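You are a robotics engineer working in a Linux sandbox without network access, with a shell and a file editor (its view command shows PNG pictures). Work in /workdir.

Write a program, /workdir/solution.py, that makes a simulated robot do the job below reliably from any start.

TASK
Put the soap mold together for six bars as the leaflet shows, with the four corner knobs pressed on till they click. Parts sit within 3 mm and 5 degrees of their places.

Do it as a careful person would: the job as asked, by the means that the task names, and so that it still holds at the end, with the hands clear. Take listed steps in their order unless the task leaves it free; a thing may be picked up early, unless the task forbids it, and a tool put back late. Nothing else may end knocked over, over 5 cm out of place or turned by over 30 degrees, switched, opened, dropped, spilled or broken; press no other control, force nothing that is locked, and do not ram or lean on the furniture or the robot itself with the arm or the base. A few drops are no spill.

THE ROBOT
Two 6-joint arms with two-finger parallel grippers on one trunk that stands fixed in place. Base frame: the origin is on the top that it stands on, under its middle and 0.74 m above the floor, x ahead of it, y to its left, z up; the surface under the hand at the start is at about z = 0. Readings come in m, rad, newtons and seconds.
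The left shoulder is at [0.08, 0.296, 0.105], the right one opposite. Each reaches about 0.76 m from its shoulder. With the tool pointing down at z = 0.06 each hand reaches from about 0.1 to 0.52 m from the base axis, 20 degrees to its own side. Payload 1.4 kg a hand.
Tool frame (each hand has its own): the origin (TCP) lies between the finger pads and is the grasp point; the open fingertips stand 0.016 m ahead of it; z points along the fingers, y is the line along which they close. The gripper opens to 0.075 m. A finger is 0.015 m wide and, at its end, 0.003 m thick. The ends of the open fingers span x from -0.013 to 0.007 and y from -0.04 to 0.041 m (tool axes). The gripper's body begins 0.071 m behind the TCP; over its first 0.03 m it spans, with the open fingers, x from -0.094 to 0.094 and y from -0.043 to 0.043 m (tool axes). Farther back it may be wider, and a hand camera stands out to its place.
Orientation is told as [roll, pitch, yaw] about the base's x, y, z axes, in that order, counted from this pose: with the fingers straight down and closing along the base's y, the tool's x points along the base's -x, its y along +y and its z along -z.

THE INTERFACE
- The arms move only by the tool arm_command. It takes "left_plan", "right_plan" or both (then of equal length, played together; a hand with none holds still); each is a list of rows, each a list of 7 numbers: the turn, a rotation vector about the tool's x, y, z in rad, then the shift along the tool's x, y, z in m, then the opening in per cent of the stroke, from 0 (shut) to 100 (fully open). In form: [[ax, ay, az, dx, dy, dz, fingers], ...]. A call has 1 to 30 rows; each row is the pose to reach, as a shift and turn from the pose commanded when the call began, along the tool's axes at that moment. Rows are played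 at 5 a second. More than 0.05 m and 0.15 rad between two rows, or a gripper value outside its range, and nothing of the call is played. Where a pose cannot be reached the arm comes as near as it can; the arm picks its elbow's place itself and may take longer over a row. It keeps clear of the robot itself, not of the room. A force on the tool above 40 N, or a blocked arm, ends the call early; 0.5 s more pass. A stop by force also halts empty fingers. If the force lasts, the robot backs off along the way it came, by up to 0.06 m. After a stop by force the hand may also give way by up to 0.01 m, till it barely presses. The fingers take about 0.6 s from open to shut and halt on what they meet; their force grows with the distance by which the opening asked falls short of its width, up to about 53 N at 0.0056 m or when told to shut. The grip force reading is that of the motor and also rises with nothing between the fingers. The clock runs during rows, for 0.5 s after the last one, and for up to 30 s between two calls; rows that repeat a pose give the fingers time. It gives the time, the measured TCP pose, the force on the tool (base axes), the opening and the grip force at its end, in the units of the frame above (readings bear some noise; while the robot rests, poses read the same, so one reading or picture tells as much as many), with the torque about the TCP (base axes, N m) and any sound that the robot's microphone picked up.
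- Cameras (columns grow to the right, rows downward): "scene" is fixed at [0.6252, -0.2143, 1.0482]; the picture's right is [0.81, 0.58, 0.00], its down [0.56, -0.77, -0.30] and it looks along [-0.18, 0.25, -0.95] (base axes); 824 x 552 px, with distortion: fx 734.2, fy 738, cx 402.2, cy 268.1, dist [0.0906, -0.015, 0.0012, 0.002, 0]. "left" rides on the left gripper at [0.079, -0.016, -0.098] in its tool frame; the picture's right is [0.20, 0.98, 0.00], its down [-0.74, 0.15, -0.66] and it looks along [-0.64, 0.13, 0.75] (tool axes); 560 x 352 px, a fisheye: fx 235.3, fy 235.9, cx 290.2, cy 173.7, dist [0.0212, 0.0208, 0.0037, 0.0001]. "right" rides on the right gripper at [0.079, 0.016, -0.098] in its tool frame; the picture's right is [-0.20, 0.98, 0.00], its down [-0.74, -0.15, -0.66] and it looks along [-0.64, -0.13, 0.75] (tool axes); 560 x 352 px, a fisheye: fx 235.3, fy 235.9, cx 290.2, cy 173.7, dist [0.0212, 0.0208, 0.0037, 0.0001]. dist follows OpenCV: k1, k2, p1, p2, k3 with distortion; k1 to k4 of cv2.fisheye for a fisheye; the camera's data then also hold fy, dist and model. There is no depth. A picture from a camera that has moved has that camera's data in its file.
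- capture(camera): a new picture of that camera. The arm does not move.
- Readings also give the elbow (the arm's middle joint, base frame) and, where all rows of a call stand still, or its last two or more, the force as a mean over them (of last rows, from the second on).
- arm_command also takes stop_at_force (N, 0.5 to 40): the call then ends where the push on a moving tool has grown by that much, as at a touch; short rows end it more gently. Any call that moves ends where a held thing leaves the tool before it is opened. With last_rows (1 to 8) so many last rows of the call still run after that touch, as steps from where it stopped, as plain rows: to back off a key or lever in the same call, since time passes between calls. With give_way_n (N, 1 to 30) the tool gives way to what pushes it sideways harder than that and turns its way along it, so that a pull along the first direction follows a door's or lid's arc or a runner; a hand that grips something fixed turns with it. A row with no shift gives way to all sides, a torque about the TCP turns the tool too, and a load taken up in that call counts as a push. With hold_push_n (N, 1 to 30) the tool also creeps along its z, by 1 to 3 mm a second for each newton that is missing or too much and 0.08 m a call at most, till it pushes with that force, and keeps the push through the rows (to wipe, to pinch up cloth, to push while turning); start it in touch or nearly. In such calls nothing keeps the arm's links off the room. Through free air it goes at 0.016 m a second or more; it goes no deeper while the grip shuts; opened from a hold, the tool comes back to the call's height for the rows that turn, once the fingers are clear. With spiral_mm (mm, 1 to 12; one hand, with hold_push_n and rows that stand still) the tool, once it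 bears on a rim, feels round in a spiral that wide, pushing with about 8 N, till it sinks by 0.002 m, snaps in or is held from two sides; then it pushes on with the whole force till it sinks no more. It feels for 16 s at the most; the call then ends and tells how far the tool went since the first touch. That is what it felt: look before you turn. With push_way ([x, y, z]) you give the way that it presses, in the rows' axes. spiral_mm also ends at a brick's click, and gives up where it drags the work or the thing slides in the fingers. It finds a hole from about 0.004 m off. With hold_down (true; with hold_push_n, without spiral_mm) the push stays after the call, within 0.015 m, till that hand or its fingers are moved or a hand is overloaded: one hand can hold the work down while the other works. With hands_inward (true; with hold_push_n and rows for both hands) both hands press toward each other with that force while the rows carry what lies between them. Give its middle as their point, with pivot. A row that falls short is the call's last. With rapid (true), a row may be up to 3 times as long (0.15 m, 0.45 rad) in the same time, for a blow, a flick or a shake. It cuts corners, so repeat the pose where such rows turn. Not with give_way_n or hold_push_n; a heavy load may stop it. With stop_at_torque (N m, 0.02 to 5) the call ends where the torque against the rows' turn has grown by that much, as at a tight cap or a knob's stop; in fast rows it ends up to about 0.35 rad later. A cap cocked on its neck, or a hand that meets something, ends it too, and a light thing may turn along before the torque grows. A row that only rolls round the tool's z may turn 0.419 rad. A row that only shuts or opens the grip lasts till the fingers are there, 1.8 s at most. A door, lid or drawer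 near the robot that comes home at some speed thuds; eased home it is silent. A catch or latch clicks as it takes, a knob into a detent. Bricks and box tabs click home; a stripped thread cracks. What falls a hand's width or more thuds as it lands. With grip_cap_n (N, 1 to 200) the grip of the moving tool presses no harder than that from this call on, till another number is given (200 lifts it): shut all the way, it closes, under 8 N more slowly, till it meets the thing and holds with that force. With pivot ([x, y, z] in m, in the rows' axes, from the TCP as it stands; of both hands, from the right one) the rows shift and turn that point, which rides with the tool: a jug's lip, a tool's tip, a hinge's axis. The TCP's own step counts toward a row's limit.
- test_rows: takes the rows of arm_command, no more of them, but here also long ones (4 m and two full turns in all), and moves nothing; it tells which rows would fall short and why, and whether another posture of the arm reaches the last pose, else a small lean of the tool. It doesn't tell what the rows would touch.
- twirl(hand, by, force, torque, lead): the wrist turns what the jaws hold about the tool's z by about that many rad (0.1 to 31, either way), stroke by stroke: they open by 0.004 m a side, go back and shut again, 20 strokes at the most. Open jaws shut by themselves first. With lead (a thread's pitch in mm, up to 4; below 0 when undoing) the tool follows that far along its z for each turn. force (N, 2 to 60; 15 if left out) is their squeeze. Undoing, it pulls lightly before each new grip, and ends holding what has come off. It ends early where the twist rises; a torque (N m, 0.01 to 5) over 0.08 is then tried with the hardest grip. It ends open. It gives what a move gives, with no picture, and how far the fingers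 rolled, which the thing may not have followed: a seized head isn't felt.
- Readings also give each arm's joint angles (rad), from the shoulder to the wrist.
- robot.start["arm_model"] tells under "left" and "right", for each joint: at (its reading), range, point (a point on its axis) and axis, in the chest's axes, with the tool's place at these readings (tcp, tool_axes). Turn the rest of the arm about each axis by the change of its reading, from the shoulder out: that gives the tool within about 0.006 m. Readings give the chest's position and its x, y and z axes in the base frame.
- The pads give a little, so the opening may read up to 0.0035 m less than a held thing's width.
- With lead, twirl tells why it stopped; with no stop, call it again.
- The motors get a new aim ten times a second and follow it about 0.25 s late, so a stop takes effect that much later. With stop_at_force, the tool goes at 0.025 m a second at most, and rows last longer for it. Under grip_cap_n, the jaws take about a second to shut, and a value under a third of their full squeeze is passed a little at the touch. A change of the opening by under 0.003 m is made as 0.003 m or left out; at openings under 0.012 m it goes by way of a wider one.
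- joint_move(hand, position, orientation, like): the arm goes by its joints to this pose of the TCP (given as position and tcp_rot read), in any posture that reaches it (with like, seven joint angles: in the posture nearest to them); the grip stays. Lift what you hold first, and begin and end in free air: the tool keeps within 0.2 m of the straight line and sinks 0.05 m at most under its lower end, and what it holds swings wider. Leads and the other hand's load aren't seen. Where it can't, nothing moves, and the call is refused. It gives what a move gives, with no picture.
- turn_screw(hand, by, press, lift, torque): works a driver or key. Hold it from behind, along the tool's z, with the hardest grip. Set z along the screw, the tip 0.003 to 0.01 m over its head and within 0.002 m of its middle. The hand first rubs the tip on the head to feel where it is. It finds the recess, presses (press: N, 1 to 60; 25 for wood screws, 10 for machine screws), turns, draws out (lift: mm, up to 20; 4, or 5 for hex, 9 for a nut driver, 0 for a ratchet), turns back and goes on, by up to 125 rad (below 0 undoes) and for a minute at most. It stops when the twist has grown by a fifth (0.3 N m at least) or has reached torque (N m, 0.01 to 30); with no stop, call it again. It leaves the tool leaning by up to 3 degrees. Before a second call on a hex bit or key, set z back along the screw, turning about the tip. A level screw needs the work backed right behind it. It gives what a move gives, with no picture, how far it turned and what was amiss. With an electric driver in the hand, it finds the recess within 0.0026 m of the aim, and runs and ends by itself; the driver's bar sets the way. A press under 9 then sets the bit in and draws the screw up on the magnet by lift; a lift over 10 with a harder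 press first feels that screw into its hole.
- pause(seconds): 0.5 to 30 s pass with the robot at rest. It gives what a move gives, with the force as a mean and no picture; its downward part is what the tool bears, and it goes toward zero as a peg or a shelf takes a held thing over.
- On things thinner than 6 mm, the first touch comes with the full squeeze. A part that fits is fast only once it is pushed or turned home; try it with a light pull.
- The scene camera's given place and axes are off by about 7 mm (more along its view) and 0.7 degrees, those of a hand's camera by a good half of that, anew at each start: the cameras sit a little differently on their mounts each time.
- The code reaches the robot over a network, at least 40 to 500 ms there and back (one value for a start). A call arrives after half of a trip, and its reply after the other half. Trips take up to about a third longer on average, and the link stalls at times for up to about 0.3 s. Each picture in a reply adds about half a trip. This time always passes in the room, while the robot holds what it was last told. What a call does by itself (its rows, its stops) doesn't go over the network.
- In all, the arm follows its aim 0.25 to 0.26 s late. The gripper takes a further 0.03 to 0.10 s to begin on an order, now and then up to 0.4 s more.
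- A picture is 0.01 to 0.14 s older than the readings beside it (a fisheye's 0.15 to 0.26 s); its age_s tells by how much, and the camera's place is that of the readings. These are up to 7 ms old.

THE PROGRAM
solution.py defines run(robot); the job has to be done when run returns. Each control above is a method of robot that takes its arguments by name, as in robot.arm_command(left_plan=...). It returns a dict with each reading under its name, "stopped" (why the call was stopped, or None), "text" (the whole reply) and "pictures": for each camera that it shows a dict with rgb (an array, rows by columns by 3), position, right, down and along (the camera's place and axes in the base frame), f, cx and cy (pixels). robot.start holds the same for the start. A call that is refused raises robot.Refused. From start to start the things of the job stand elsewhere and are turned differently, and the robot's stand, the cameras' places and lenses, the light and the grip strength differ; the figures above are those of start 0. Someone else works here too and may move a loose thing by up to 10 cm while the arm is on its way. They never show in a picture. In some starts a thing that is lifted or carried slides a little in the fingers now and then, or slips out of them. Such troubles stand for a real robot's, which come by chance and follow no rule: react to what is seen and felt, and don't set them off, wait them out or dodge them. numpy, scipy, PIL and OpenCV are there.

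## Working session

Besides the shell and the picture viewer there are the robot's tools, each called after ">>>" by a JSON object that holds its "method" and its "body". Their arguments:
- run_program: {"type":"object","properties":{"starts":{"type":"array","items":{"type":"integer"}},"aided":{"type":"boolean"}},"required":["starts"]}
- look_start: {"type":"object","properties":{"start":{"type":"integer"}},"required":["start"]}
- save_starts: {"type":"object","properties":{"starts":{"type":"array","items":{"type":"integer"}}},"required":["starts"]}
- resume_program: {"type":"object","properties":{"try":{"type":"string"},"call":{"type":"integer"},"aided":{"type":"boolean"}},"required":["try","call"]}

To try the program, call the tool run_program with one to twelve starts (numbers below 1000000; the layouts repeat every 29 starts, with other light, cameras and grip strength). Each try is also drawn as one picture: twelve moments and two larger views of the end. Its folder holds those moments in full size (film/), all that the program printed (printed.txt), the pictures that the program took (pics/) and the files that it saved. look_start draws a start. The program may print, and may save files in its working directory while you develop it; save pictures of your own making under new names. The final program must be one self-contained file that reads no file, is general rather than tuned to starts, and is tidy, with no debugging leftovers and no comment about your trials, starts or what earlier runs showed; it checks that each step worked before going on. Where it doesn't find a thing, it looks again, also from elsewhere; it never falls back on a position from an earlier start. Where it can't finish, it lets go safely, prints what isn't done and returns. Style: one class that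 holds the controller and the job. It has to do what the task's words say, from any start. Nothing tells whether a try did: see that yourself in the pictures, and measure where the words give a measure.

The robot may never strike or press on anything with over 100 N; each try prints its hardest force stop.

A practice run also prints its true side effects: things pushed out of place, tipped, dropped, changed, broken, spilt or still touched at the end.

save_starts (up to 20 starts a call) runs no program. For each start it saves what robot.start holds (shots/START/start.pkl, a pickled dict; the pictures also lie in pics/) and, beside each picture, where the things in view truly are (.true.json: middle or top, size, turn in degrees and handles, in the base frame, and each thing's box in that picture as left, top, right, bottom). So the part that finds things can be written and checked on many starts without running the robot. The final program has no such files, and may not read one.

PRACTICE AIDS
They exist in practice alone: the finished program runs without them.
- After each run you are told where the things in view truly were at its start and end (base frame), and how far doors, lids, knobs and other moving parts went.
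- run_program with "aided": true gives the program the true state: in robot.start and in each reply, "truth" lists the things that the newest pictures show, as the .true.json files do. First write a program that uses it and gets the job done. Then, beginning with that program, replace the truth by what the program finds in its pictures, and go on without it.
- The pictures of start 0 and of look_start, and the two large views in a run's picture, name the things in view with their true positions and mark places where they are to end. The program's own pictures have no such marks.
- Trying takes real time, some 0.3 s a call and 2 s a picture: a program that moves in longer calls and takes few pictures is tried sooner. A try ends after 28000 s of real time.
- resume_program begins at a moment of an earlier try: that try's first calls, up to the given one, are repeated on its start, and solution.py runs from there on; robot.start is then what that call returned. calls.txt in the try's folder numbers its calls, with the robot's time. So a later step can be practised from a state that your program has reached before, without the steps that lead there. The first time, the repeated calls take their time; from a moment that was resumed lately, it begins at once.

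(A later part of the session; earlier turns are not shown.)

```bash
cd /workdir && ls runs/047_start551 && head -c 1500 runs/047_start551/calls.txt; echo; for d in runs/047_start*; do echo "$d snaps=$(grep -c -i 'snap' $d/calls.txt) thud=$(grep -c -i 'thud' $d/calls.txt) left=$(grep -c -i 'left the' $d/calls.txt) refused=$(grep -c -i 'refus' $d/calls.txt)"; cat $d/printed.txt | tail -5; done
```

```text
calls.txt
film
film.png
pics
printed.txt
solution.py
1 0.8 s joint_move
2 4.9 s arm_command
3 5.0 s capture
4 5.8 s joint_move
5 10.2 s arm_command
6 10.2 s capture
7 10.3 s capture
8 14.4 s capture
9 29.9 s arm_command
10 29.9 s capture
11 32.5 s arm_command
12 32.5 s capture
13 34.4 s arm_command
14 35.3 s arm_command
15 36.9 s arm_command
16 43.5 s arm_command
17 45.2 s arm_command
18 46.8 s arm_command
19 48.3 s arm_command
20 50.1 s arm_command
21 53.9 s arm_command
22 53.9 s capture
23 63.7 s arm_command
24 63.8 s capture
25 67.3 s arm_command
26 67.4 s capture
27 69.5 s arm_command
28 70.5 s arm_command
29 71.4 s arm_command
30 73.0 s arm_command
31 76.5 s arm_command
32 76.6 s capture
33 79.2 s arm_command
34 79.2 s capture
35 81.8 s arm_command
36 81.8 s capture
37 84.6 s arm_command
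38 84.7 s capture
39 87.3 s arm_command
40 87.3 s capture
41 90.8 s arm_command
42 91.7 s arm_command
43 93.3 s arm_command
44 95.1 s arm_command
45 99.4 s arm_command
46 99.5 s capture
47 107.4 s arm_command
48 108.6 s arm_command
49 108.7 s capture
50 111.4 s arm_command
51 111.5 s capture
52 113.5 s arm_command
53 114.5 s arm_command
54 116.3 s arm_command
55 117.3 s arm_command
56 119.3 s arm_command
57 120.8 s arm_command
58 120.9 s capture
59 125.5 s arm_command
60 125.6 s capture
61 128.7 s arm_command
62 129.6 s arm_command
63 129.7 s capture
64 131.4 s arm_command
65 132.3 s arm_command
66 133.9 s arm_command
67 135.5 s arm_command
68 137.0 s arm_command
69 138.6 s arm_command
70 140.2 s arm_command
71 141.5 s arm_command
72 142.5
runs/047_start524 snaps=0 thud=0 left=0 refused=0
The mold is put together.
runs/047_start525 snaps=0 thud=0 left=0 refused=0
The mold is put together.
runs/047_start526 snaps=0 thud=0 left=0 refused=0
The mold is put together.
runs/047_start527 snaps=0 thud=0 left=0 refused=0
The mold is put together.
runs/047_start528 snaps=0 thud=0 left=0 refused=0
The mold is put together.
runs/047_start529 snaps=0 thud=0 left=0 refused=0
The mold is put together.
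runs/047_start530 snaps=0 thud=0 left=0 refused=0
The mold is put together.
runs/047_start531 snaps=0 thud=0 left=0 refused=0
The mold is put together.
runs/047_start532 snaps=0 thud=0 left=0 refused=0
The mold is put together.
runs/047_start533 snaps=0 thud=0 left=0 refused=0
The mold is put together.
runs/047_start534 snaps=0 thud=0 left=0 refused=0
The mold is put together.
runs/047_start551 snaps=0 thud=0 left=0 refused=0
The mold is put together.
```

View /workdir/runs/047_start526/film.png

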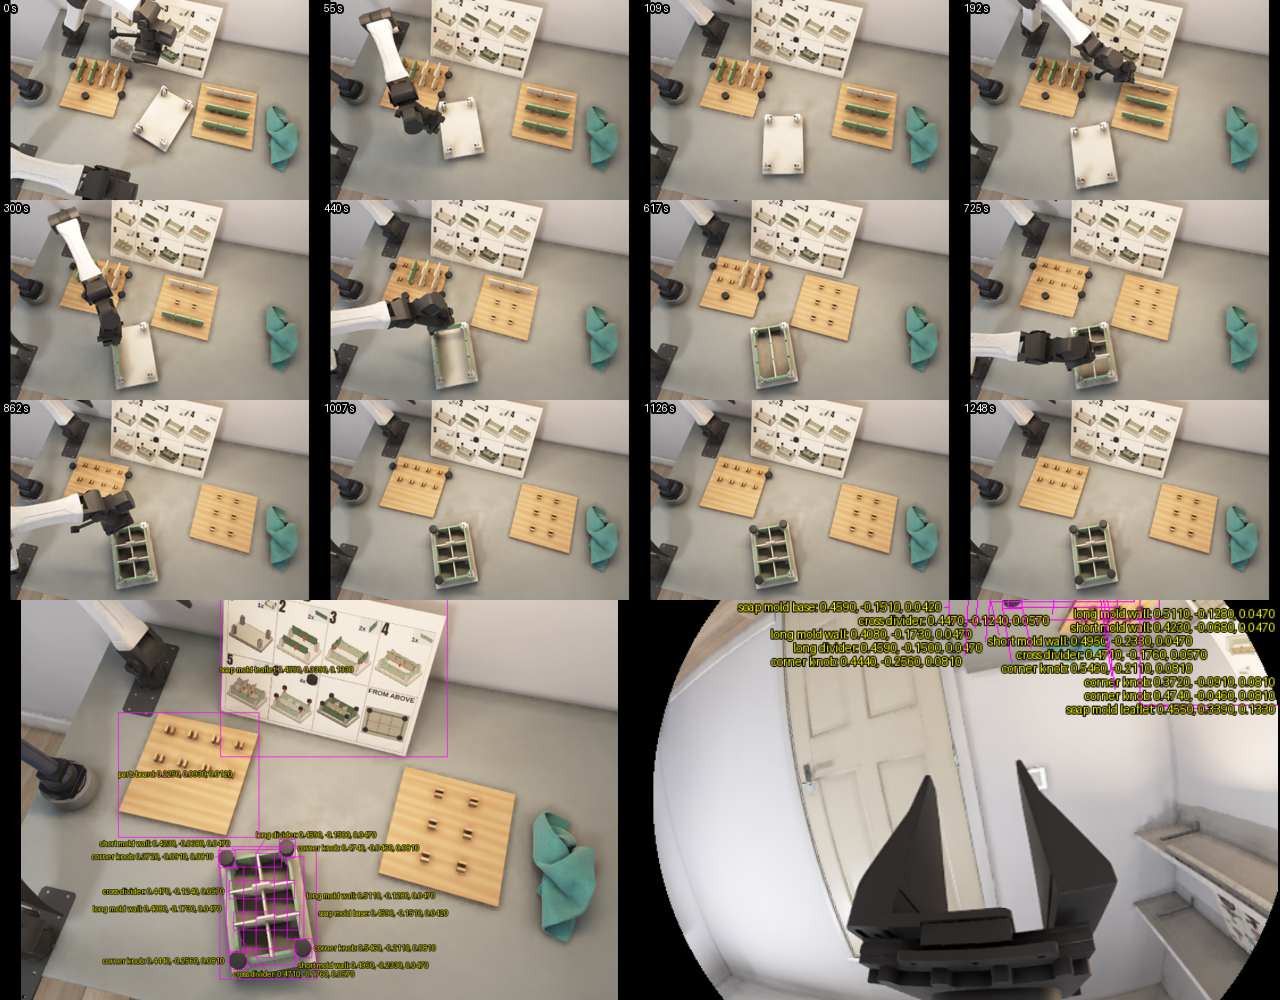

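```bash
cd /workdir && cat runs/047_start*/calls.txt | awk '{$1="";$2="";$3=""; print}' | sort | uniq -c | sort -rn | head -20; ls runs/047_start526/film runs/047_start526/pics | head -40; ls runs/047_start526/pics | wc -l; cat runs/047_start526/pics/$(ls runs/047_start526/pics | grep json | tail -1) | head -c 900
python3 - <<'EOF'
import numpy as np
ends = {
551:[(0.415,-0.185,-47),[(0.375,-0.224,-47),(0.457,-0.147,-47)],[(0.353,-0.119,43),(0.477,-0.251,43)],[(0.396,-0.164,43),(0.435,-0.207,43)],[(0.416,-0.186,-47)],[(0.313,-0.157),(0.436,-0.289),(0.395,-0.081),(0.518,-0.212)]],
524:[(0.347,0.183,14),[(0.36,0.128,13),(0.334,0.237,13)],[(0.259,0.161,-76),(0.435,0.203,-76)],[(0.318,0.176,-76),(0.375,0.19,-77)],[(0.347,0.183,-167)],[(0.447,0.149),(0.421,0.258),(0.272,0.107),(0.246,0.216)]],
525:[(0.43,-0.169,154),[(0.404,-0.22,-26),(0.455,-0.118,-26)],[(0.349,-0.13,64),(0.511,-0.21,64)],[(0.403,-0.157,63),(0.456,-0.182,63)],[(0.429,-0.169,-26)],[(0.536,-0.159),(0.374,-0.079),(0.325,-0.18),(0.486,-0.26)]],
526:[(0.459,-0.151,-66),[(0.511,-0.128,-66),(0.408,-0.173,-67)],[(0.423,-0.068,24),(0.495,-0.233,24)],[(0.447,-0.124,23),(0.471,-0.176,23)],[(0.459,-0.15,-66)],[(0.444,-0.256),(0.546,-0.211),(0.372,-0.091),(0.474,-0.046)]],
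527:[(0.444,-0.146,150),[(0.415,-0.194,-30),(0.472,-0.096,-30)],[(0.365,-0.1,60),(0.521,-0.191,60)],[(0.419,-0.131,60),(0.469,-0.16,60)],[(0.443,-0.146,-30)],[(0.338,-0.148),(0.493,-0.24),(0.55,-0.143),(0.395,-0.052)]],
528:[(0.462,-0.174,125),[(0.508,-0.141,-55),(0.415,-0.206,-55)],[(0.409,-0.1,35),(0.514,-0.248,35)],[(0.445,-0.15,35),(0.479,-0.197,35)],[(0.462,-0.174,-55)],[(0.468,-0.28),(0.364,-0.133),(0.455,-0.068),(0.559,-0.215)]],
529:[(0.409,-0.176,-25),[(0.385,-0.227,-25),(0.432,-0.125,-25)],[(0.327,-0.139,65),(0.492,-0.214,65)],[(0.382,-0.164,65),(0.435,-0.187,65)],[(0.409,-0.176,-24)],[(0.468,-0.265),(0.351,-0.088),(0.515,-0.163),(0.304,-0.189)]],
530:[(0.436,-0.158,127),[(0.481,-0.124,-53),(0.391,-0.192,-53)],[(0.381,-0.086,37),(0.491,-0.23,37)],[(0.418,-0.135,37),(0.454,-0.181,37)],[(0.436,-0.158,-53)],[(0.535,-0.195),(0.426,-0.052),(0.446,-0.263),(0.337,-0.121)]],
531:[(0.416,-0.149,-53),[(0.462,-0.115,-53),(0.372,-0.182,-53)],[(0.362,-0.076,37),(0.472,-0.221,37)],[(0.399,-0.125,37),(0.435,-0.171,37)],[(0.417,-0.148,-53)],[(0.318,-0.111),(0.407,-0.043),(0.426,-0.254),(0.515,-0.187)]],
532:[(0.456,-0.166,113),[(0.508,-0.144,-67),(0.404,-0.187,-67)],[(0.42,-0.082,23),(0.491,-0.249,23)],[(0.445,-0.139,23),(0.468,-0.192,23)],[(0.456,-0.165,-67)],[(0.44,-0.27),(0.472,-0.061),(0.543,-0.226),(0.369,-0.105)]],
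533:[(0.456,-0.153,116),[(0.507,-0.129,-64),(0.406,-0.178,-64)],[(0.416,-0.072,26),(0.496,-0.235,26)],[(0.444,-0.128,26),(0.47,-0.18,26)],[(0.457,-0.154,-64)],[(0.366,-0.098),(0.546,-0.209),(0.446,-0.259),(0.467,-0.048)]],
534:[(0.414,-0.147,159),[(0.393,-0.199,-21),(0.433,-0.094,-21)],[(0.329,-0.115,69),(0.498,-0.179,69)],[(0.386,-0.136,69),(0.439,-0.157,69)],[(0.413,-0.147,-21)],[(0.477,-0.231),(0.309,-0.167),(0.518,-0.127),(0.35,-0.062)]],
}
for s,(b,*g) in ends.items():
    a=np.radians(b[2]); R=np.array([[np.cos(a),np.sin(a)],[-np.sin(a),np.cos(a)]])
    print(s,[[tuple(np.round(R@(np.array(p[:2])-b[:2])*1000).astype(int).tolist()) for p in grp] for grp in g])
EOF
sed -n 250,290p solution.py
```

```text
   4200    arm_command
   1323    capture
     25    joint_move
      3    test_rows
runs/047_start526/film:
00_0s.png
01_55s.png
02_109s.png
03_192s.png
04_300s.png
05_440s.png
06_617s.png
07_725s.png
08_862s.png
09_1007s.png
10_1126s.png
11_1248s.png

runs/047_start526/pics:
000_left.json
000_left.png
000_right.json
000_right.png
000_scene.json
000_scene.png
004_left.json
004_left.png
008_right.json
008_right.png
009_scene.json
009_scene.png
010_scene.json
010_scene.png
013_left.json
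013_left.png
015_left.json
015_left.png
035_scene.json
035_scene.png
038_left.json
038_left.png
040_left.json
040_left.png
053_scene.json
258
{"position": [0.5983, -0.3362, 1.0384], "right": [0.9736, 0.2283, 0.0], "down": [0.21, -0.8953, -0.3929], "along": [-0.0897, 0.3825, -0.9196], "f": 741.4, "cx": 402.2, "cy": 268.1, "fy": 745.2, "dist": [0.0906, -0.015, 0.0012, 0.002, 0], "model": "radial", "age_s": 0.074}551 [[(1, -56), (1, 57)], [(-91, 0), (91, 0)], [(-28, 0), (30, 0)], [(1, 0)], [(-90, -56), (90, -56), (-90, 56), (90, 57)]]
524 [[(-1, -57), (0, 56)], [(-91, 0), (90, -2)], [(-30, 0), (29, 0)], [(0, 0)], [(89, -57), (90, 55), (-91, -56), (-90, 56)]]
525 [[(1, 57), (0, -57)], [(90, 0), (-91, 1)], [(30, 1), (-29, 0)], [(1, 0)], [(-91, -55), (90, -56), (90, 56), (-90, 57)]]
526 [[(0, 57), (-1, -56)], [(-90, 1), (90, 0)], [(-30, 0), (28, 1)], [(-1, 0)], [(90, -56), (90, 55), (-90, -55), (-90, 56)]]
527 [[(1, 56), (1, -57)], [(91, 0), (-89, 0)], [(29, 0), (-29, 0)], [(1, 1)], [(91, 55), (-89, 57), (-90, -56), (89, -57)]]
528 [[(1, -57), (1, 57)], [(91, 1), (-90, 0)], [(29, 0), (-29, -1)], [(0, 0)], [(-90, 56), (90, 57), (91, -55), (-89, -56)]]
529 [[(0, -56), (-1, 56)], [(-90, -1), (91, 1)], [(-30, -1), (28, 1)], [(0, 0)], [(91, -56), (-90, 55), (91, 57), (-90, -56)]]
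530 [[(0, -56), (0, 56)], [(91, 1), (-91, -1)], [(29, 1), (-29, -1)], [(0, 0)], [(-89, -57), (91, -56), (-90, 55), (89, 57)]]
531 [[(1, 57), (0, -55)], [(-91, 1), (91, 1)], [(-29, 1), (29, 2)], [(0, 1)], [(-89, -55), (-90, 57), (90, -55), (90, 56)]]
532 [[(0, -56), (1, 56)], [(91, 0), (-90, 0)], [(29, 0), (-29, -1)], [(1, 0)], [(-89, 55), (90, -56), (-89, -57), (90, 56)]]
533 [[(-1, -56), (-1, 56)], [(90, 0), (-91, 0)], [(28, 0), (-30, -1)], [(-1, 0)], [(89, 57), (-90, -56), (-91, 55), (90, -56)]]
534 [[(1, 56), (1, -56)], [(91, 1), (-90, 0)], [(30, 0), (-27, 0)], [(1, 0)], [(-89, 56), (91, 56), (-90, -56), (90, -56)]]
FLOOR, POST_TOP, BOARD_TOP = 22 * MM, 72.5 * MM, 10 * MM
KNOB_RADIUS, KNOB_HALF = 14.5 * MM, 8.5 * MM
WIDTH, MIDDLE = 50 * MM, shift(z=25 * MM)
POSTS = np.array([(a * 90 * MM, b * 56 * MM, POST_TOP) for a, b in product(SIGNS, SIGNS)])
KNOB = Data(boxes=as_boxes([(-13.5, 13.5, -7, 7, -8.5, 8.5), (-7, 7, -13.5, 13.5, -8.5, 8.5),
                            (-11, 11, -11, 11, -8.5, 8.5)]), kind='knob', thickness=2 * KNOB_RADIUS)
KNOBS = [f'knob {index}' for index in range(4)]
PLATES = {
    'long wall': plate(6, (0, 83, 0, 35.7), (0, 26.35, 35.7, 50), (31.65, 83, 35.7, 50)),
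    'short wall': plate(6, (0, 49, 0, 35.7), (2.65, 49, 35.7, 50)),
    'long divider': plate(4, (0, 86.3, 0, 24.6), (0, 26.4, 24.6, 50), (31.6, 86.3, 24.6, 50), (86.3, 93, 36.3, 50)),
    'cross divider': plate(4, (2.65, 52.15, 0, 25.8), (0, 52.15, 25.8, 50), (52.15, 59, 36.3, 50), (0, 16.8, 50, 70))}
STANDS = {
    'long board': [(kind, planar(0, y * MM, 0, BOARD_TOP)) for kind, y in
                   (('long wall', -65), ('long wall', 5), ('long divider', 75))],
    'short board': [(kind, planar(x * MM, 45 * MM, 90 * DEG, BOARD_TOP)) for kind, x in
                    (('short wall', -72), ('short wall', -20), ('cross divider', 32), ('cross divider', 84))]}
SEATS = {
    'long wall': [planar(0, side * 56 * MM, 0, FLOOR) for side in SIGNS],
    'short wall': [planar(side * 90 * MM, 0, 90 * DEG, FLOOR) for side in SIGNS],
    'long divider': [planar(0, 0, 0, FLOOR)],
    'cross divider': [planar(side * 29 * MM, 0, 90 * DEG, FLOOR) for side in SIGNS],
    'knob': [shift(*post + [0, 0, KNOB_HALF]) for post in POSTS]}


def clips_of(part):
    """The board that a plate comes on, and its pose there."""
    board = 'long board' if part.startswith('long') else 'short board'
    return board, STANDS[board][int(part[-1])][1]


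def board_shape(name):
    """A parts board with the clips that its plates stand in."""
    rows = [(-115, 115, -120, 120, 0, 10)]
    for (kind, stand), a, b in product(STANDS[name], SIGNS, SIGNS):
        half = PLATES[kind].thickness / MM / 2
        clip = np.array([(a * 27.4, b * (half + 1.4), 0), (a * 42.6, b * (half + 7.2), 14)])
        rows.append((carry(stand, clip * MM) / MM).T.round(3).ravel())
    return solid(rows)
```

View /workdir/runs/047_start534/film.png

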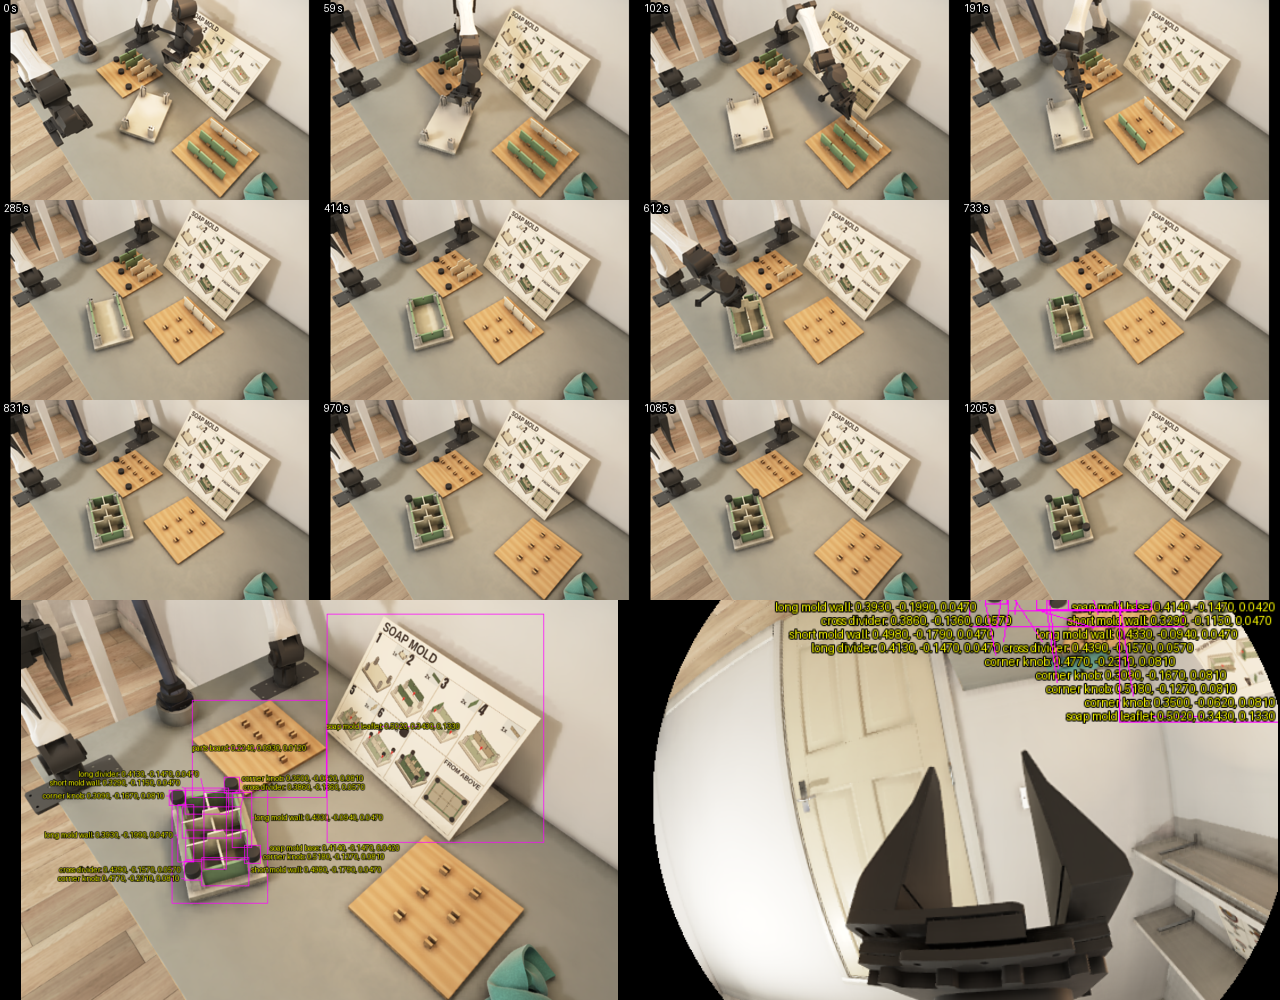

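```bash
cd /workdir && for s in 526 534 532 551; do echo == $s; tail -8 runs/047_start$s/calls.txt; awk 'NR>1 && $2-p>25 {print "gap", $1, p, $2} {p=$2}' runs/047_start$s/calls.txt; done; for d in runs/047_start*; do echo "$d scene=$(ls $d/pics/*_scene.png | wc -l) jm=$(grep -c joint_move $d/calls.txt) tr=$(grep -c test_rows $d/calls.txt)"; done
python3 - <<'EOF'
import glob, cv2, numpy as np, os
for s in (526,534,532):
    fs=sorted(glob.glob(f'/workdir/runs/047_start{s}/pics/*_scene.png'))
    tiles=[]
    for f in fs:
        im=cv2.imread(f)[60:552,60:700]; im=cv2.resize(im,(256,197),interpolation=cv2.INTER_AREA)
        cv2.putText(im,os.path.basename(f)[:3],(3,14),0,0.5,(0,255,255),1); tiles.append(im)
    while len(tiles)%7: tiles.append(np.zeros_like(tiles[0]))
    cv2.imwrite(f'/tmp/m{s}.png',np.vstack([np.hstack(tiles[i:i+7]) for i in range(0,len(tiles),7)]))
    print(s,len(fs))
EOF
```

```text
== 526
522 1231.4 s arm_command
523 1233.3 s arm_command
524 1235.8 s arm_command
525 1237.8 s arm_command
526 1239.9 s arm_command
527 1240.4 s capture
528 1247.0 s arm_command
529 1247.4 s capture
== 534
555 1191.3 s arm_command
556 1192.8 s arm_command
557 1195.2 s arm_command
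558 1197.0 s arm_command
559 1198.9 s arm_command
560 1199.1 s capture
561 1204.9 s arm_command
562 1205.2 s capture
== 532
458 1008.4 s arm_command
459 1010.1 s arm_command
460 1012.5 s arm_command
461 1014.3 s arm_command
462 1016.5 s arm_command
463 1016.8 s capture
464 1023.1 s arm_command
465 1023.5 s capture
== 551
422 763.6 s arm_command
423 765.0 s arm_command
424 767.2 s arm_command
425 768.7 s arm_command
426 770.5 s arm_command
427 770.5 s capture
428 776.1 s arm_command
429 776.2 s capture
runs/047_start524 scene=16 jm=2 tr=0
runs/047_start525 scene=20 jm=2 tr=0
runs/047_start526 scene=22 jm=3 tr=2
runs/047_start527 scene=18 jm=2 tr=0
runs/047_start528 scene=18 jm=2 tr=0
runs/047_start529 scene=19 jm=2 tr=0
runs/047_start530 scene=18 jm=2 tr=0
runs/047_start531 scene=20 jm=2 tr=0
runs/047_start532 scene=19 jm=2 tr=0
runs/047_start533 scene=17 jm=2 tr=0
runs/047_start534 scene=22 jm=2 tr=1
runs/047_start551 scene=18 jm=2 tr=0
526 22
534 22
532 19
```

View /tmp/m526.png

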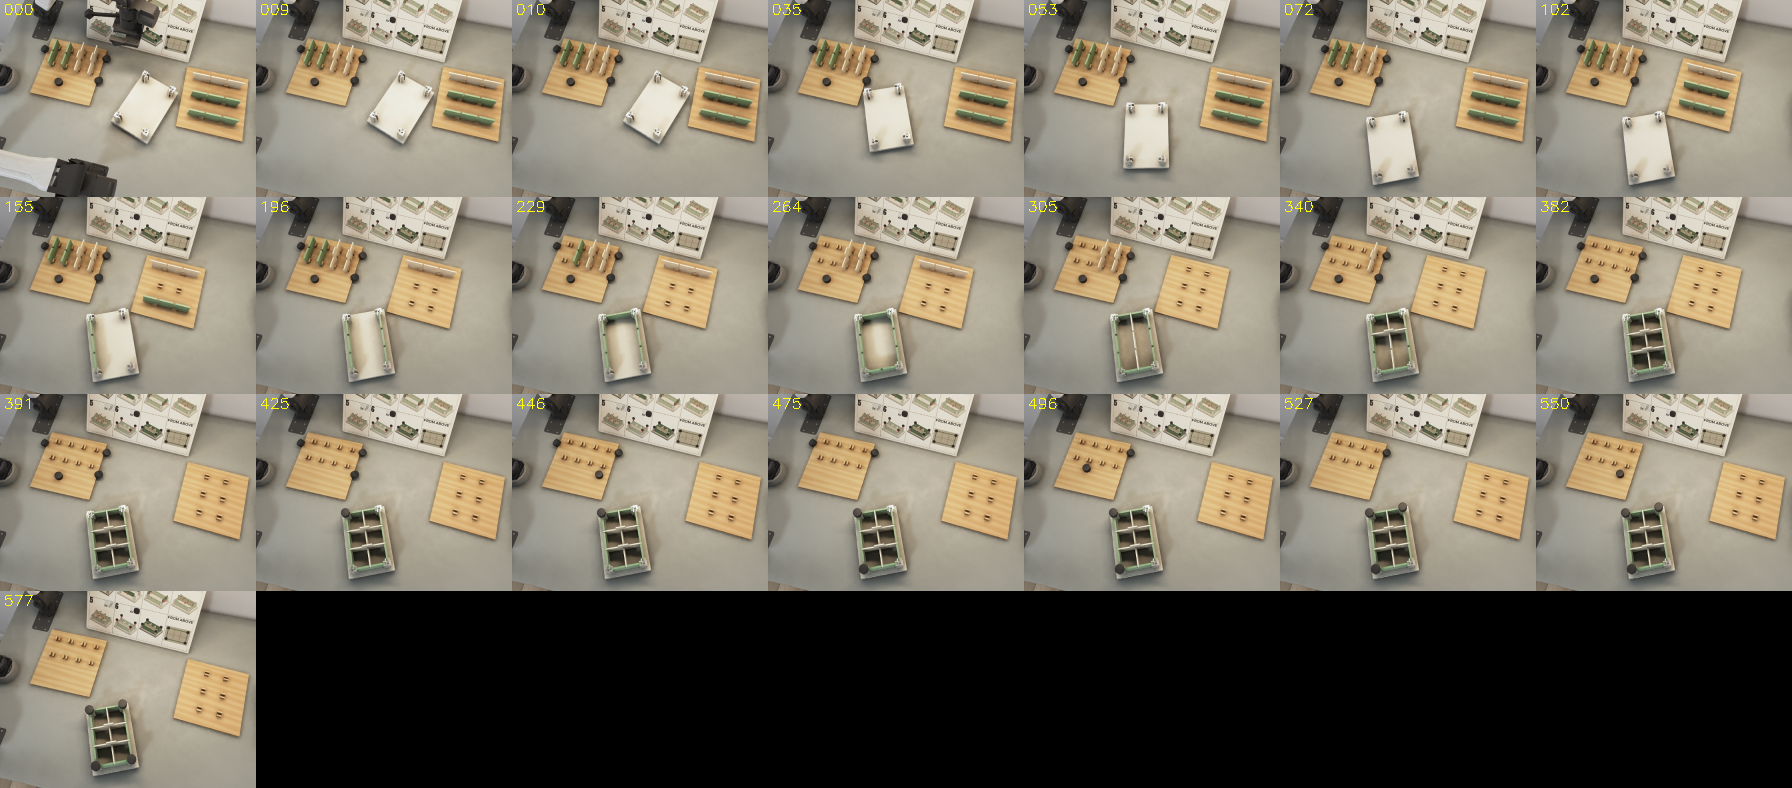

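View /tmp/m534.png

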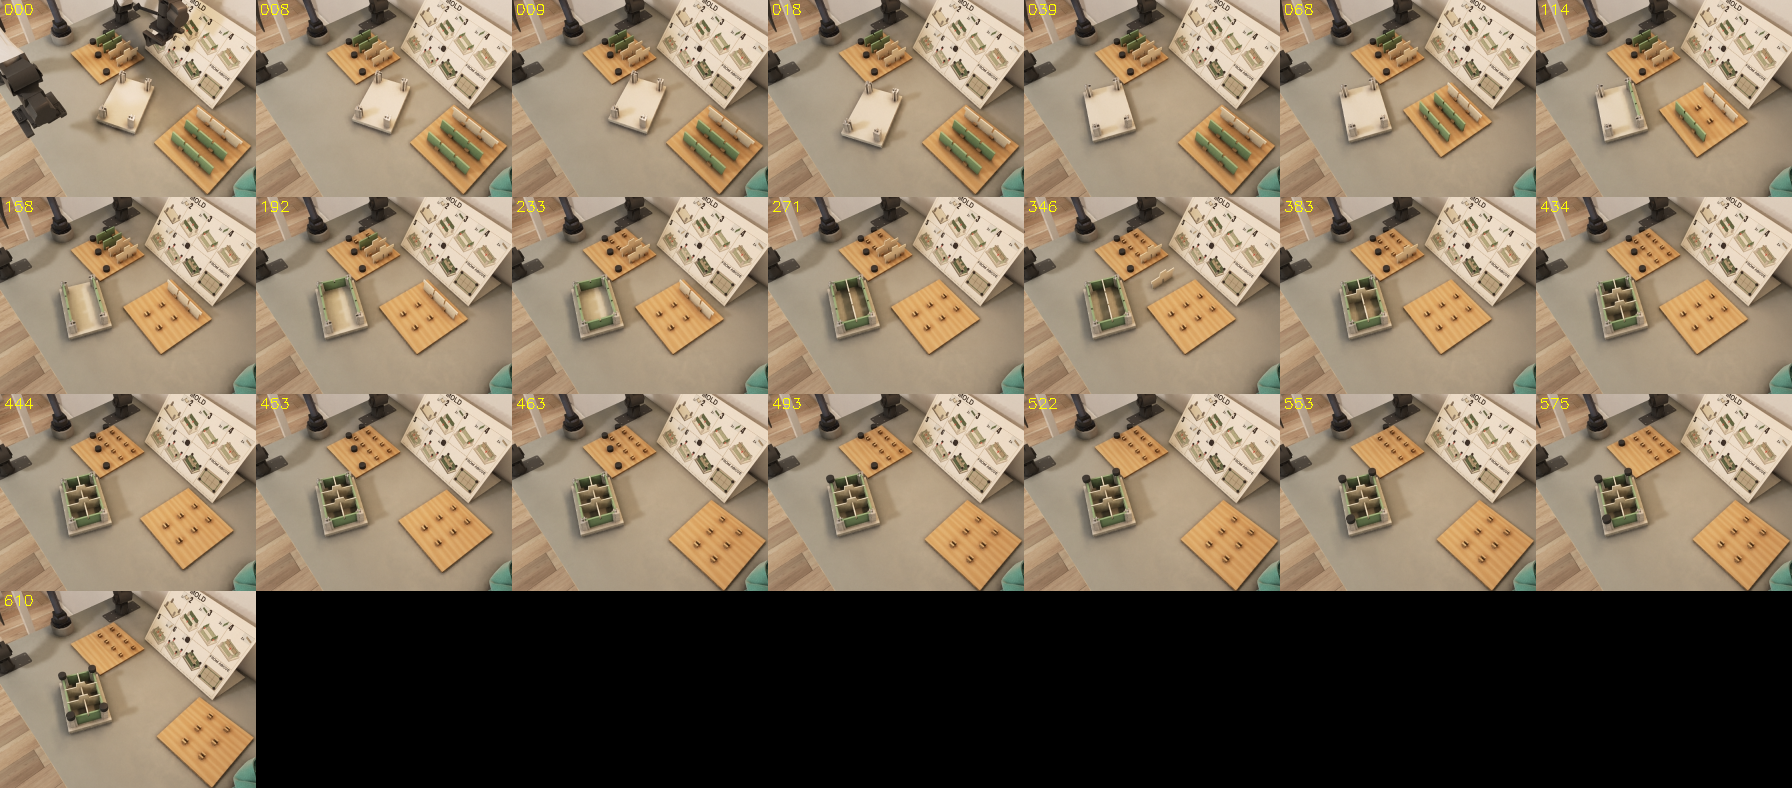

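```bash
cd /workdir && sed -n '/# -* the knobs/,$p' solution.py; cmp solution.py runs/047_start534/solution.py && echo same
```

```text
    # ------------------------------------------------------------ the knobs

    def lead_way(self, hand, tools, gap):
        """The leeway of the commands that bring a tool down to some poses, as they have to lead it."""
        return self.leeway(hand, self.aim(hand, shift(z=-0.01) @ tools), gap)

    def knob_grips(self, hand, name, headings, tilts, lifts=(0,)):
        """Clear and easy tool poses that pinch a loose knob's rim: their merit, tilts against its axis and poses."""
        pose = self.pose(name)
        axis = pose[:3, Z] * np.sign(pose[Z, Z] + 1e-9)
        lean = np.arccos(min(axis[Z], 1))
        own = shift(*pose[:3, 3]) @ spin(Z, np.arctan2(axis[Y], axis[X])) @ spin(Y, lean)
        headings, tilts, lifts = mesh(headings, tilts, lifts).T
        tools = shift(z=lifts) @ own @ pinching(np.zeros(3), headings, tilts, (3 + 4 * np.sin(lean) ** 2) * MM)
        ways = np.array([backed(tools, distance) for distance in (0, 0.025, 0.05)])
        ease = self.ease(hand, ways).min(0)
        some = np.flatnonzero((ease > 0.05) & (tools[:, Z, Z] < -0.65) & (abs(tools[:, Z, Y]) < 0.6))
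        joints = joints_for(hand, ways[:, some])
        room, tight = (self.clearance(hand, joints, gap, [name]).min(0, initial=1) for gap in (KNOB_GAP, TIGHT_GAP))
        room, leeway = np.maximum(room, tight - MM), self.lead_way(hand, tools[some], TIGHT_GAP)
        merit = (np.minimum(ease[some], 0.3) + 25 * np.minimum(room - 0.004, 0) + 25 * np.minimum(leeway - 0.012, 0)
                 - 8 * lifts[some] - 0.15 * abs(tools[some, Z, Y]))
        return merit[tight > -MM], tilts[some[tight > -MM]], tools[some[tight > -MM]]

    def pressing(self, hand):
        """For each tilt, how well a hand presses a knob onto the free post where that is easiest."""
        places = np.array([(self.pose('base') @ seat)[:3, 3] for seat in self.free_seats('knob')])
        ease = self.hover_ease(hand, pinching(places, heading_to(hand, places), PRESS_TILTS[:, None]), 0.04)
        return np.minimum(ease.max(1), 0.25) - 0.3 * abs(PRESS_TILTS - 15 * DEG)

    def plan_knob(self, name):
        """The best way to take a knob that lies flat straight to a post: merit, hand and the tool's pose."""
        options = []
        for hand in SIDE if self.pose(name)[Z, Z] > 0.98 else ():
            merits = self.pressing(hand)
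            for ease, tilt, tool in zip(*self.knob_grips(hand, name, HEADINGS, PRESS_TILTS)):
                merit = min(ease, merits[abs(PRESS_TILTS - tilt).argmin()]) - 0.01 * abs(joints_for(hand, tool)[5])
                options += [(merit, hand, tool)] * int(merit > 0.03)
        return self.ranked(options)[0] if options else (0, None, None)

    def laying_spots(self, name):
        """Free places on the boards from where a knob is easy to bring to a post."""
        grid = mesh(np.arange(-0.08, 0.081, 0.02), np.arange(-0.09, 0.091, 0.03), [0.024])
        spots = np.concatenate([carry(self.pose(board), grid) for board in STANDS])
        spots = spots[self.room_at(spots + [0, 0, 0.026], [name]) > 0.0395]
        fetch = np.max([np.minimum(self.ease(hand, pinching(spots, heading_to(hand, spots), PRESS_TILTS[:, None])),
                                   self.pressing(hand)[:, None]).max(0) for hand in SIDE], 0)
        return spots[fetch > fetch.max() - 0.03]

    def layings(self, hand, held, spots):
        """Tool poses that set a knob, held in some pose, down on one of the spots as flat as may be, with merits."""
        downs = pointing(*mesh(HEADINGS, KNOB_TILTS).T)
        knobs = downs @ held
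        lean = np.arccos(np.clip(knobs[:, Z, Z], -1, 1))
        lift = BOARD_TOP + knob_height(lean) + MM - knobs[:, Z, 3]
        some = np.flatnonzero(lean < lean.min() + 25 * DEG)
        spot = spots[self.random.integers(len(spots), size=len(some))]
        tools = shift(spot[:, X], spot[:, Y], lift[some]) @ downs[some]
        ease = self.hover_ease(hand, tools, 0.04)
        merits = np.minimum(ease, 0.2) - 0.3 * np.maximum(lean[some] - 10 * DEG, 0)
        return list(zip(merits[ease > 0.03], tools[ease > 0.03]))

    def can_lay(self, hand, name, tool):
        return self.clearance(hand, joints_for(hand, shift(z=3 * MM) @ tool), KNOB_GAP, [name]) > 0

    def plan_relay(self, name):
        """The hand and the tool's pose with which a knob is best taken to be laid flat where it is easy to fetch."""
        spots, headings = self.laying_spots(name), np.r_[HEADINGS, HEADINGS + 7.5 * DEG]
        options = [(merit + min(ease - 0.2, 0), hand, tool, end) for hand in SIDE
                   for ease, _, tool in zip(*self.knob_grips(hand, name, headings, ANY_TILTS, (0, 3 * MM, 6 * MM)))
                   for merit, end in self.layings(hand, inv(tool) @ self.pose(name), spots)]
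        for _, hand, tool, end in self.ranked(options):
            if self.can_lay(hand, name, end):
                return hand, tool
        raise RuntimeError(f'no hand gets at the {name}')

    def inspect(self, name):
        """Looks at a spotted knob from close by, with the hand that is likely to take it. Tells whether it is one."""
        (_, hand, tool), place = self.plan_knob(name), self.pose(name)[:3, 3]
        views = self.views_of(place, 0.065, KNOB_GAP)
        self.tried.append(place[:2])
        for _, hand, tool in self.ranked(views + ([(0.3, hand, backed(tool, 0.05))] if hand else []))[:1]:
            picture = self.view(hand, tool, KNOB_GAP)
            return self.make_out(picture, name, place, self.spotted_from) or any(
                self.make_out(picture, name, spot, self.pose(picture.camera)[:3, 3])
                for spot in self.dark_spots(picture)[:2] if norm(spot - place) < 0.08)
        self.frames[name].shape = None
        return False

    def sightings(self):
        """The knobs that were spotted; then those that a new survey shows, then those that the hands' cameras show."""
        yield self.waiting('knob')
        self.survey()
        yield self.waiting('knob')
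        for picture in self.lookouts():
            self.spot_knobs(picture)
            yield self.waiting('knob')

    def next_knob(self):
        """The handiest loose knob, seen from close by."""
        for names in self.sightings():
            for name in sorted(names, key=lambda name: self.tries_at(self.pose(name)[:3, 3]) - self.plan_knob(name)[0]):
                if self.inspect(name):
                    return name
        raise RuntimeError('no loose knob can be found')

    def fit_knob(self):
        """Takes the handiest knob: straight to a post if it can be, else to a better place."""
        name = self.next_knob()
        _, hand, tool = self.plan_knob(name)
        if hand:
            self.take_knob(hand, name, tool)
            return self.deliver(hand, name)
        for _ in range(2):
            hand, tool = self.plan_relay(name)
            self.travel(hand, backed(tool, 0.05))
            if not self.tell_faces(self.look(hand, name, first=True), name):
                self.take_knob(hand, name, tool)
                return self.lay_down(hand, name)
        raise RuntimeError(f'it is not clear which way round the {name} lies')

    def take_knob(self, hand, name, tool):
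        wide, tight = (min(self.clearance(hand, joints_for(hand, tool), gap, [name]), self.lead_way(hand, tool, gap))
                       for gap in (KNOB_GAP, TIGHT_GAP))
        gap = TIGHT_GAP if min(tight, 0.007) > wide + MM else KNOB_GAP
        self.take(hand, name, inv(self.pose(name)) @ tool, gap, 0.05)
        self.tried.pop()
        tool = self.pose(hand)
        self.follow(hand, self.aim(hand, np.array([shift(z=0.008) @ tool, backed(tool, 0.045)])), 0.008)

    def lay_down(self, hand, name):
        """Sets the held knob down, as flat as may be, where it is easy to fetch."""
        spots = self.laying_spots(name)
        options = [option for _ in range(5) for option in self.layings(hand, self.pose(name, hand), spots)]
        end = next((tool for _, tool in self.ranked(options) if self.can_lay(hand, name, tool)), None)
        if end is None:
            raise RuntimeError(f'there is no place to lay the {name} down')
        self.travel(hand, shift(z=0.04) @ end)
        self.steer(hand, shift(z=0.01) @ end)
        self.glide(hand, end)
        self.set_gap(hand, KNOB_GAP)
        self.add(name, None, self.pose(name), spread(5, 3))
        self.rise(hand, 0.04)

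    def put_on(self, hand, name):
        """Sets the held knob on its pin and presses it home."""
        self.travel(hand, self.holding_at(hand, name, 0.035))
        self.look(hand, 'base', first=True)
        self.heard = ''
        for _ in range(3):
            self.line_up(hand, name, 0.0135)
            if self.lower(hand, name, 5 * MM) and self.press(hand, name):
                return self.let_go(hand, name, KNOB_GAP)
        self.rise(hand, 0.04)
        self.lay_down(hand, name)
        raise RuntimeError(f'the {name} does not go onto its pin')

    def clicked(self):
        return 'snap' in self.heard or 'click' in self.heard

    def press(self, hand, name):
        """Presses a held knob down its pin ever harder. Tells whether it has clicked."""
        tool, force = self.holding_at(hand, name, 0), 0
        while force < 36 and not self.clicked():
            self.follow(hand, self.bearing(hand, name, tool, force + np.linspace(0, 4, 4)[1:]))
            force += 4
        self.follow(hand, self.bearing(hand, name, tool, np.linspace(force, 0, 8)[1:]))
        return self.clicked()

    # ------------------------------------------------------------ the job

    def left_to_do(self):
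        return [kind for kind in SEATS for _ in self.free_seats(kind)]

    def advance(self):
        """Does the step that the state of the job calls for. Tells whether there was one."""
        kinds, (pull, puller) = self.left_to_do(), self.pull_needed()
        loads = [(hand, part) for hand in SIDE for part in self.on(hand)]
        loose = [part for part in self.on(None) if kinds and part[:-2] == kinds[0] != 'knob']
        if self.unchecked:
            self.check()
        elif loose and not loads:
            hand, grip = self.plan_pick(loose[0])
            self.fit_plate(hand, loose[0], grip, EDGE_GAP if by_edges(grip) else FACE_GAP)
        elif kinds and not self.base_is_handy(pull) and (tow := self.plan_tow(pull)):
            self.tow_base(*tow)
        elif loads:
            self.deliver(*loads[0])
        elif pull is not EYE:
            self.pull_board(puller, pull)
        elif kinds and kinds[0] in PLATES:
            self.fit_plate(*self.plan_plate(kinds[0]), 0.034)
        elif push := self.plan_push():
            self.push_board(*push)
        elif kinds:
            self.fit_knob()
        else:
            return False
        return True

    def withdraw(self, hand):
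        """After a mishap: keeps a part that is still held, lets go of anything else and lifts the hand."""
        for part in self.on(hand):
            if not self.holds(hand):
                self.lose(part)
        if not self.on(hand) and self.opening[hand] == 0:
            self.relax(hand)
            self.set_gap(hand, min(self.gap(hand) + 0.014, OPEN))
        for _ in range(3):
            if self.pose(hand)[Z, 3] > 0.13:
                return
            self.relax(hand)
            slants = mesh(*[(-0.6, -0.3, 0, 0.3, 0.6)] * 2, [1])
            ways = shift(*np.multiply.outer(slants.T, (0.015, 0.03, 0.05))) @ self.pose(hand)
            rooms = np.minimum(self.clearance(hand, joints_for(hand, ways)), 0.1 * self.ease(hand, ways)).clip(-1, 0.01)
            merits = 10 * (rooms.sum(1) - 0.01 * norm(slants[:, :2], axis=1))
            for _, end in self.ranked(list(zip(merits, ways[:, -1]))):
                if self.permitted(hand, end):
                    self.glide(hand, end)
                    break

    def give_up(self, reason):
        """Empties and parks the hands, and tells what is not done."""
        undone = [f'a {kind} is not in place' for kind in self.left_to_do()]
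        if self.board_home is not None and self.straying(self.pose('long board')) > 0.05:
            undone.append('the long board is not back in its place')
        for hand in SIDE:
            try:
                self.withdraw(hand)
                for part in self.on(hand):
                    self.set_aside(hand, part)
                self.park(hand)
            except Exception as error:
                undone.append(str(error))
        print(f"Gave up, as {reason or 'nothing brings the job on'}. Not done: {', '.join(undone)}.")

    def run(self):
        least, steps, mishap = np.inf, 0, None
        while self.setbacks < 10 and steps < 18:
            try:
                if 'right fingers' not in self.frames:
                    self.prepare()
                for hand in SIDE if mishap else ():
                    self.withdraw(hand)
                if mishap and self.setbacks % 3 == 0:  # a false match may have spoilt the calibration
                    self.calibrate_afresh()
                mishap = None
                self.survey()
                if not self.advance():
                    return print('The mold is put together.')
            except Exception as error:
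                mishap = error
                self.setbacks += 1
            steps += 1
            if len(self.left_to_do()) < least:
                least, steps, self.setbacks = len(self.left_to_do()), 0, 0
                self.barred, self.tried = {hand: [] for hand in SIDE}, []
        self.give_up(mishap)


def run(robot):
    MoldAssembler(robot).run()
same
```

```bash
cd /workdir && python3 - <<'EOF'
import glob, cv2, numpy as np, os
def sheet(fs,out,size,cols,crop=None,tag=False):
    tiles=[]
    for f in fs:
        im=cv2.imread(f)
        if crop: im=im[crop]
        im=cv2.resize(im,size,interpolation=cv2.INTER_AREA)
        cv2.putText(im,(f.split('start')[1][:3]+':' if tag else '')+os.path.basename(f)[:5],(3,14),0,0.45,(0,255,255),1); tiles.append(im)
    while len(tiles)%cols: tiles.append(np.zeros_like(tiles[0]))
    cv2.imwrite(out,np.vstack([np.hstack(tiles[i:i+cols]) for i in range(0,len(tiles),cols)]))
fs=[f for f in sorted(glob.glob('runs/047_start534/pics/*.png')) if 272<=int(os.path.basename(f)[:3])<=346]
print(len(fs)); sheet(fs,'/tmp/h534.png',(373,235),5)
for k,ss in enumerate([(525,529,531,532,551),(524,527,528,530,533)]):
    fs=[]
    for s in ss:
        g=sorted(glob.glob(f'runs/047_start{s}/pics/*_scene.png'))[2:]
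        fs+=g
    sheet(fs,f'/tmp/all{k}.png',(190,146),10,np.s_[40:552,60:724],True)
EOF
```

```text
17
```

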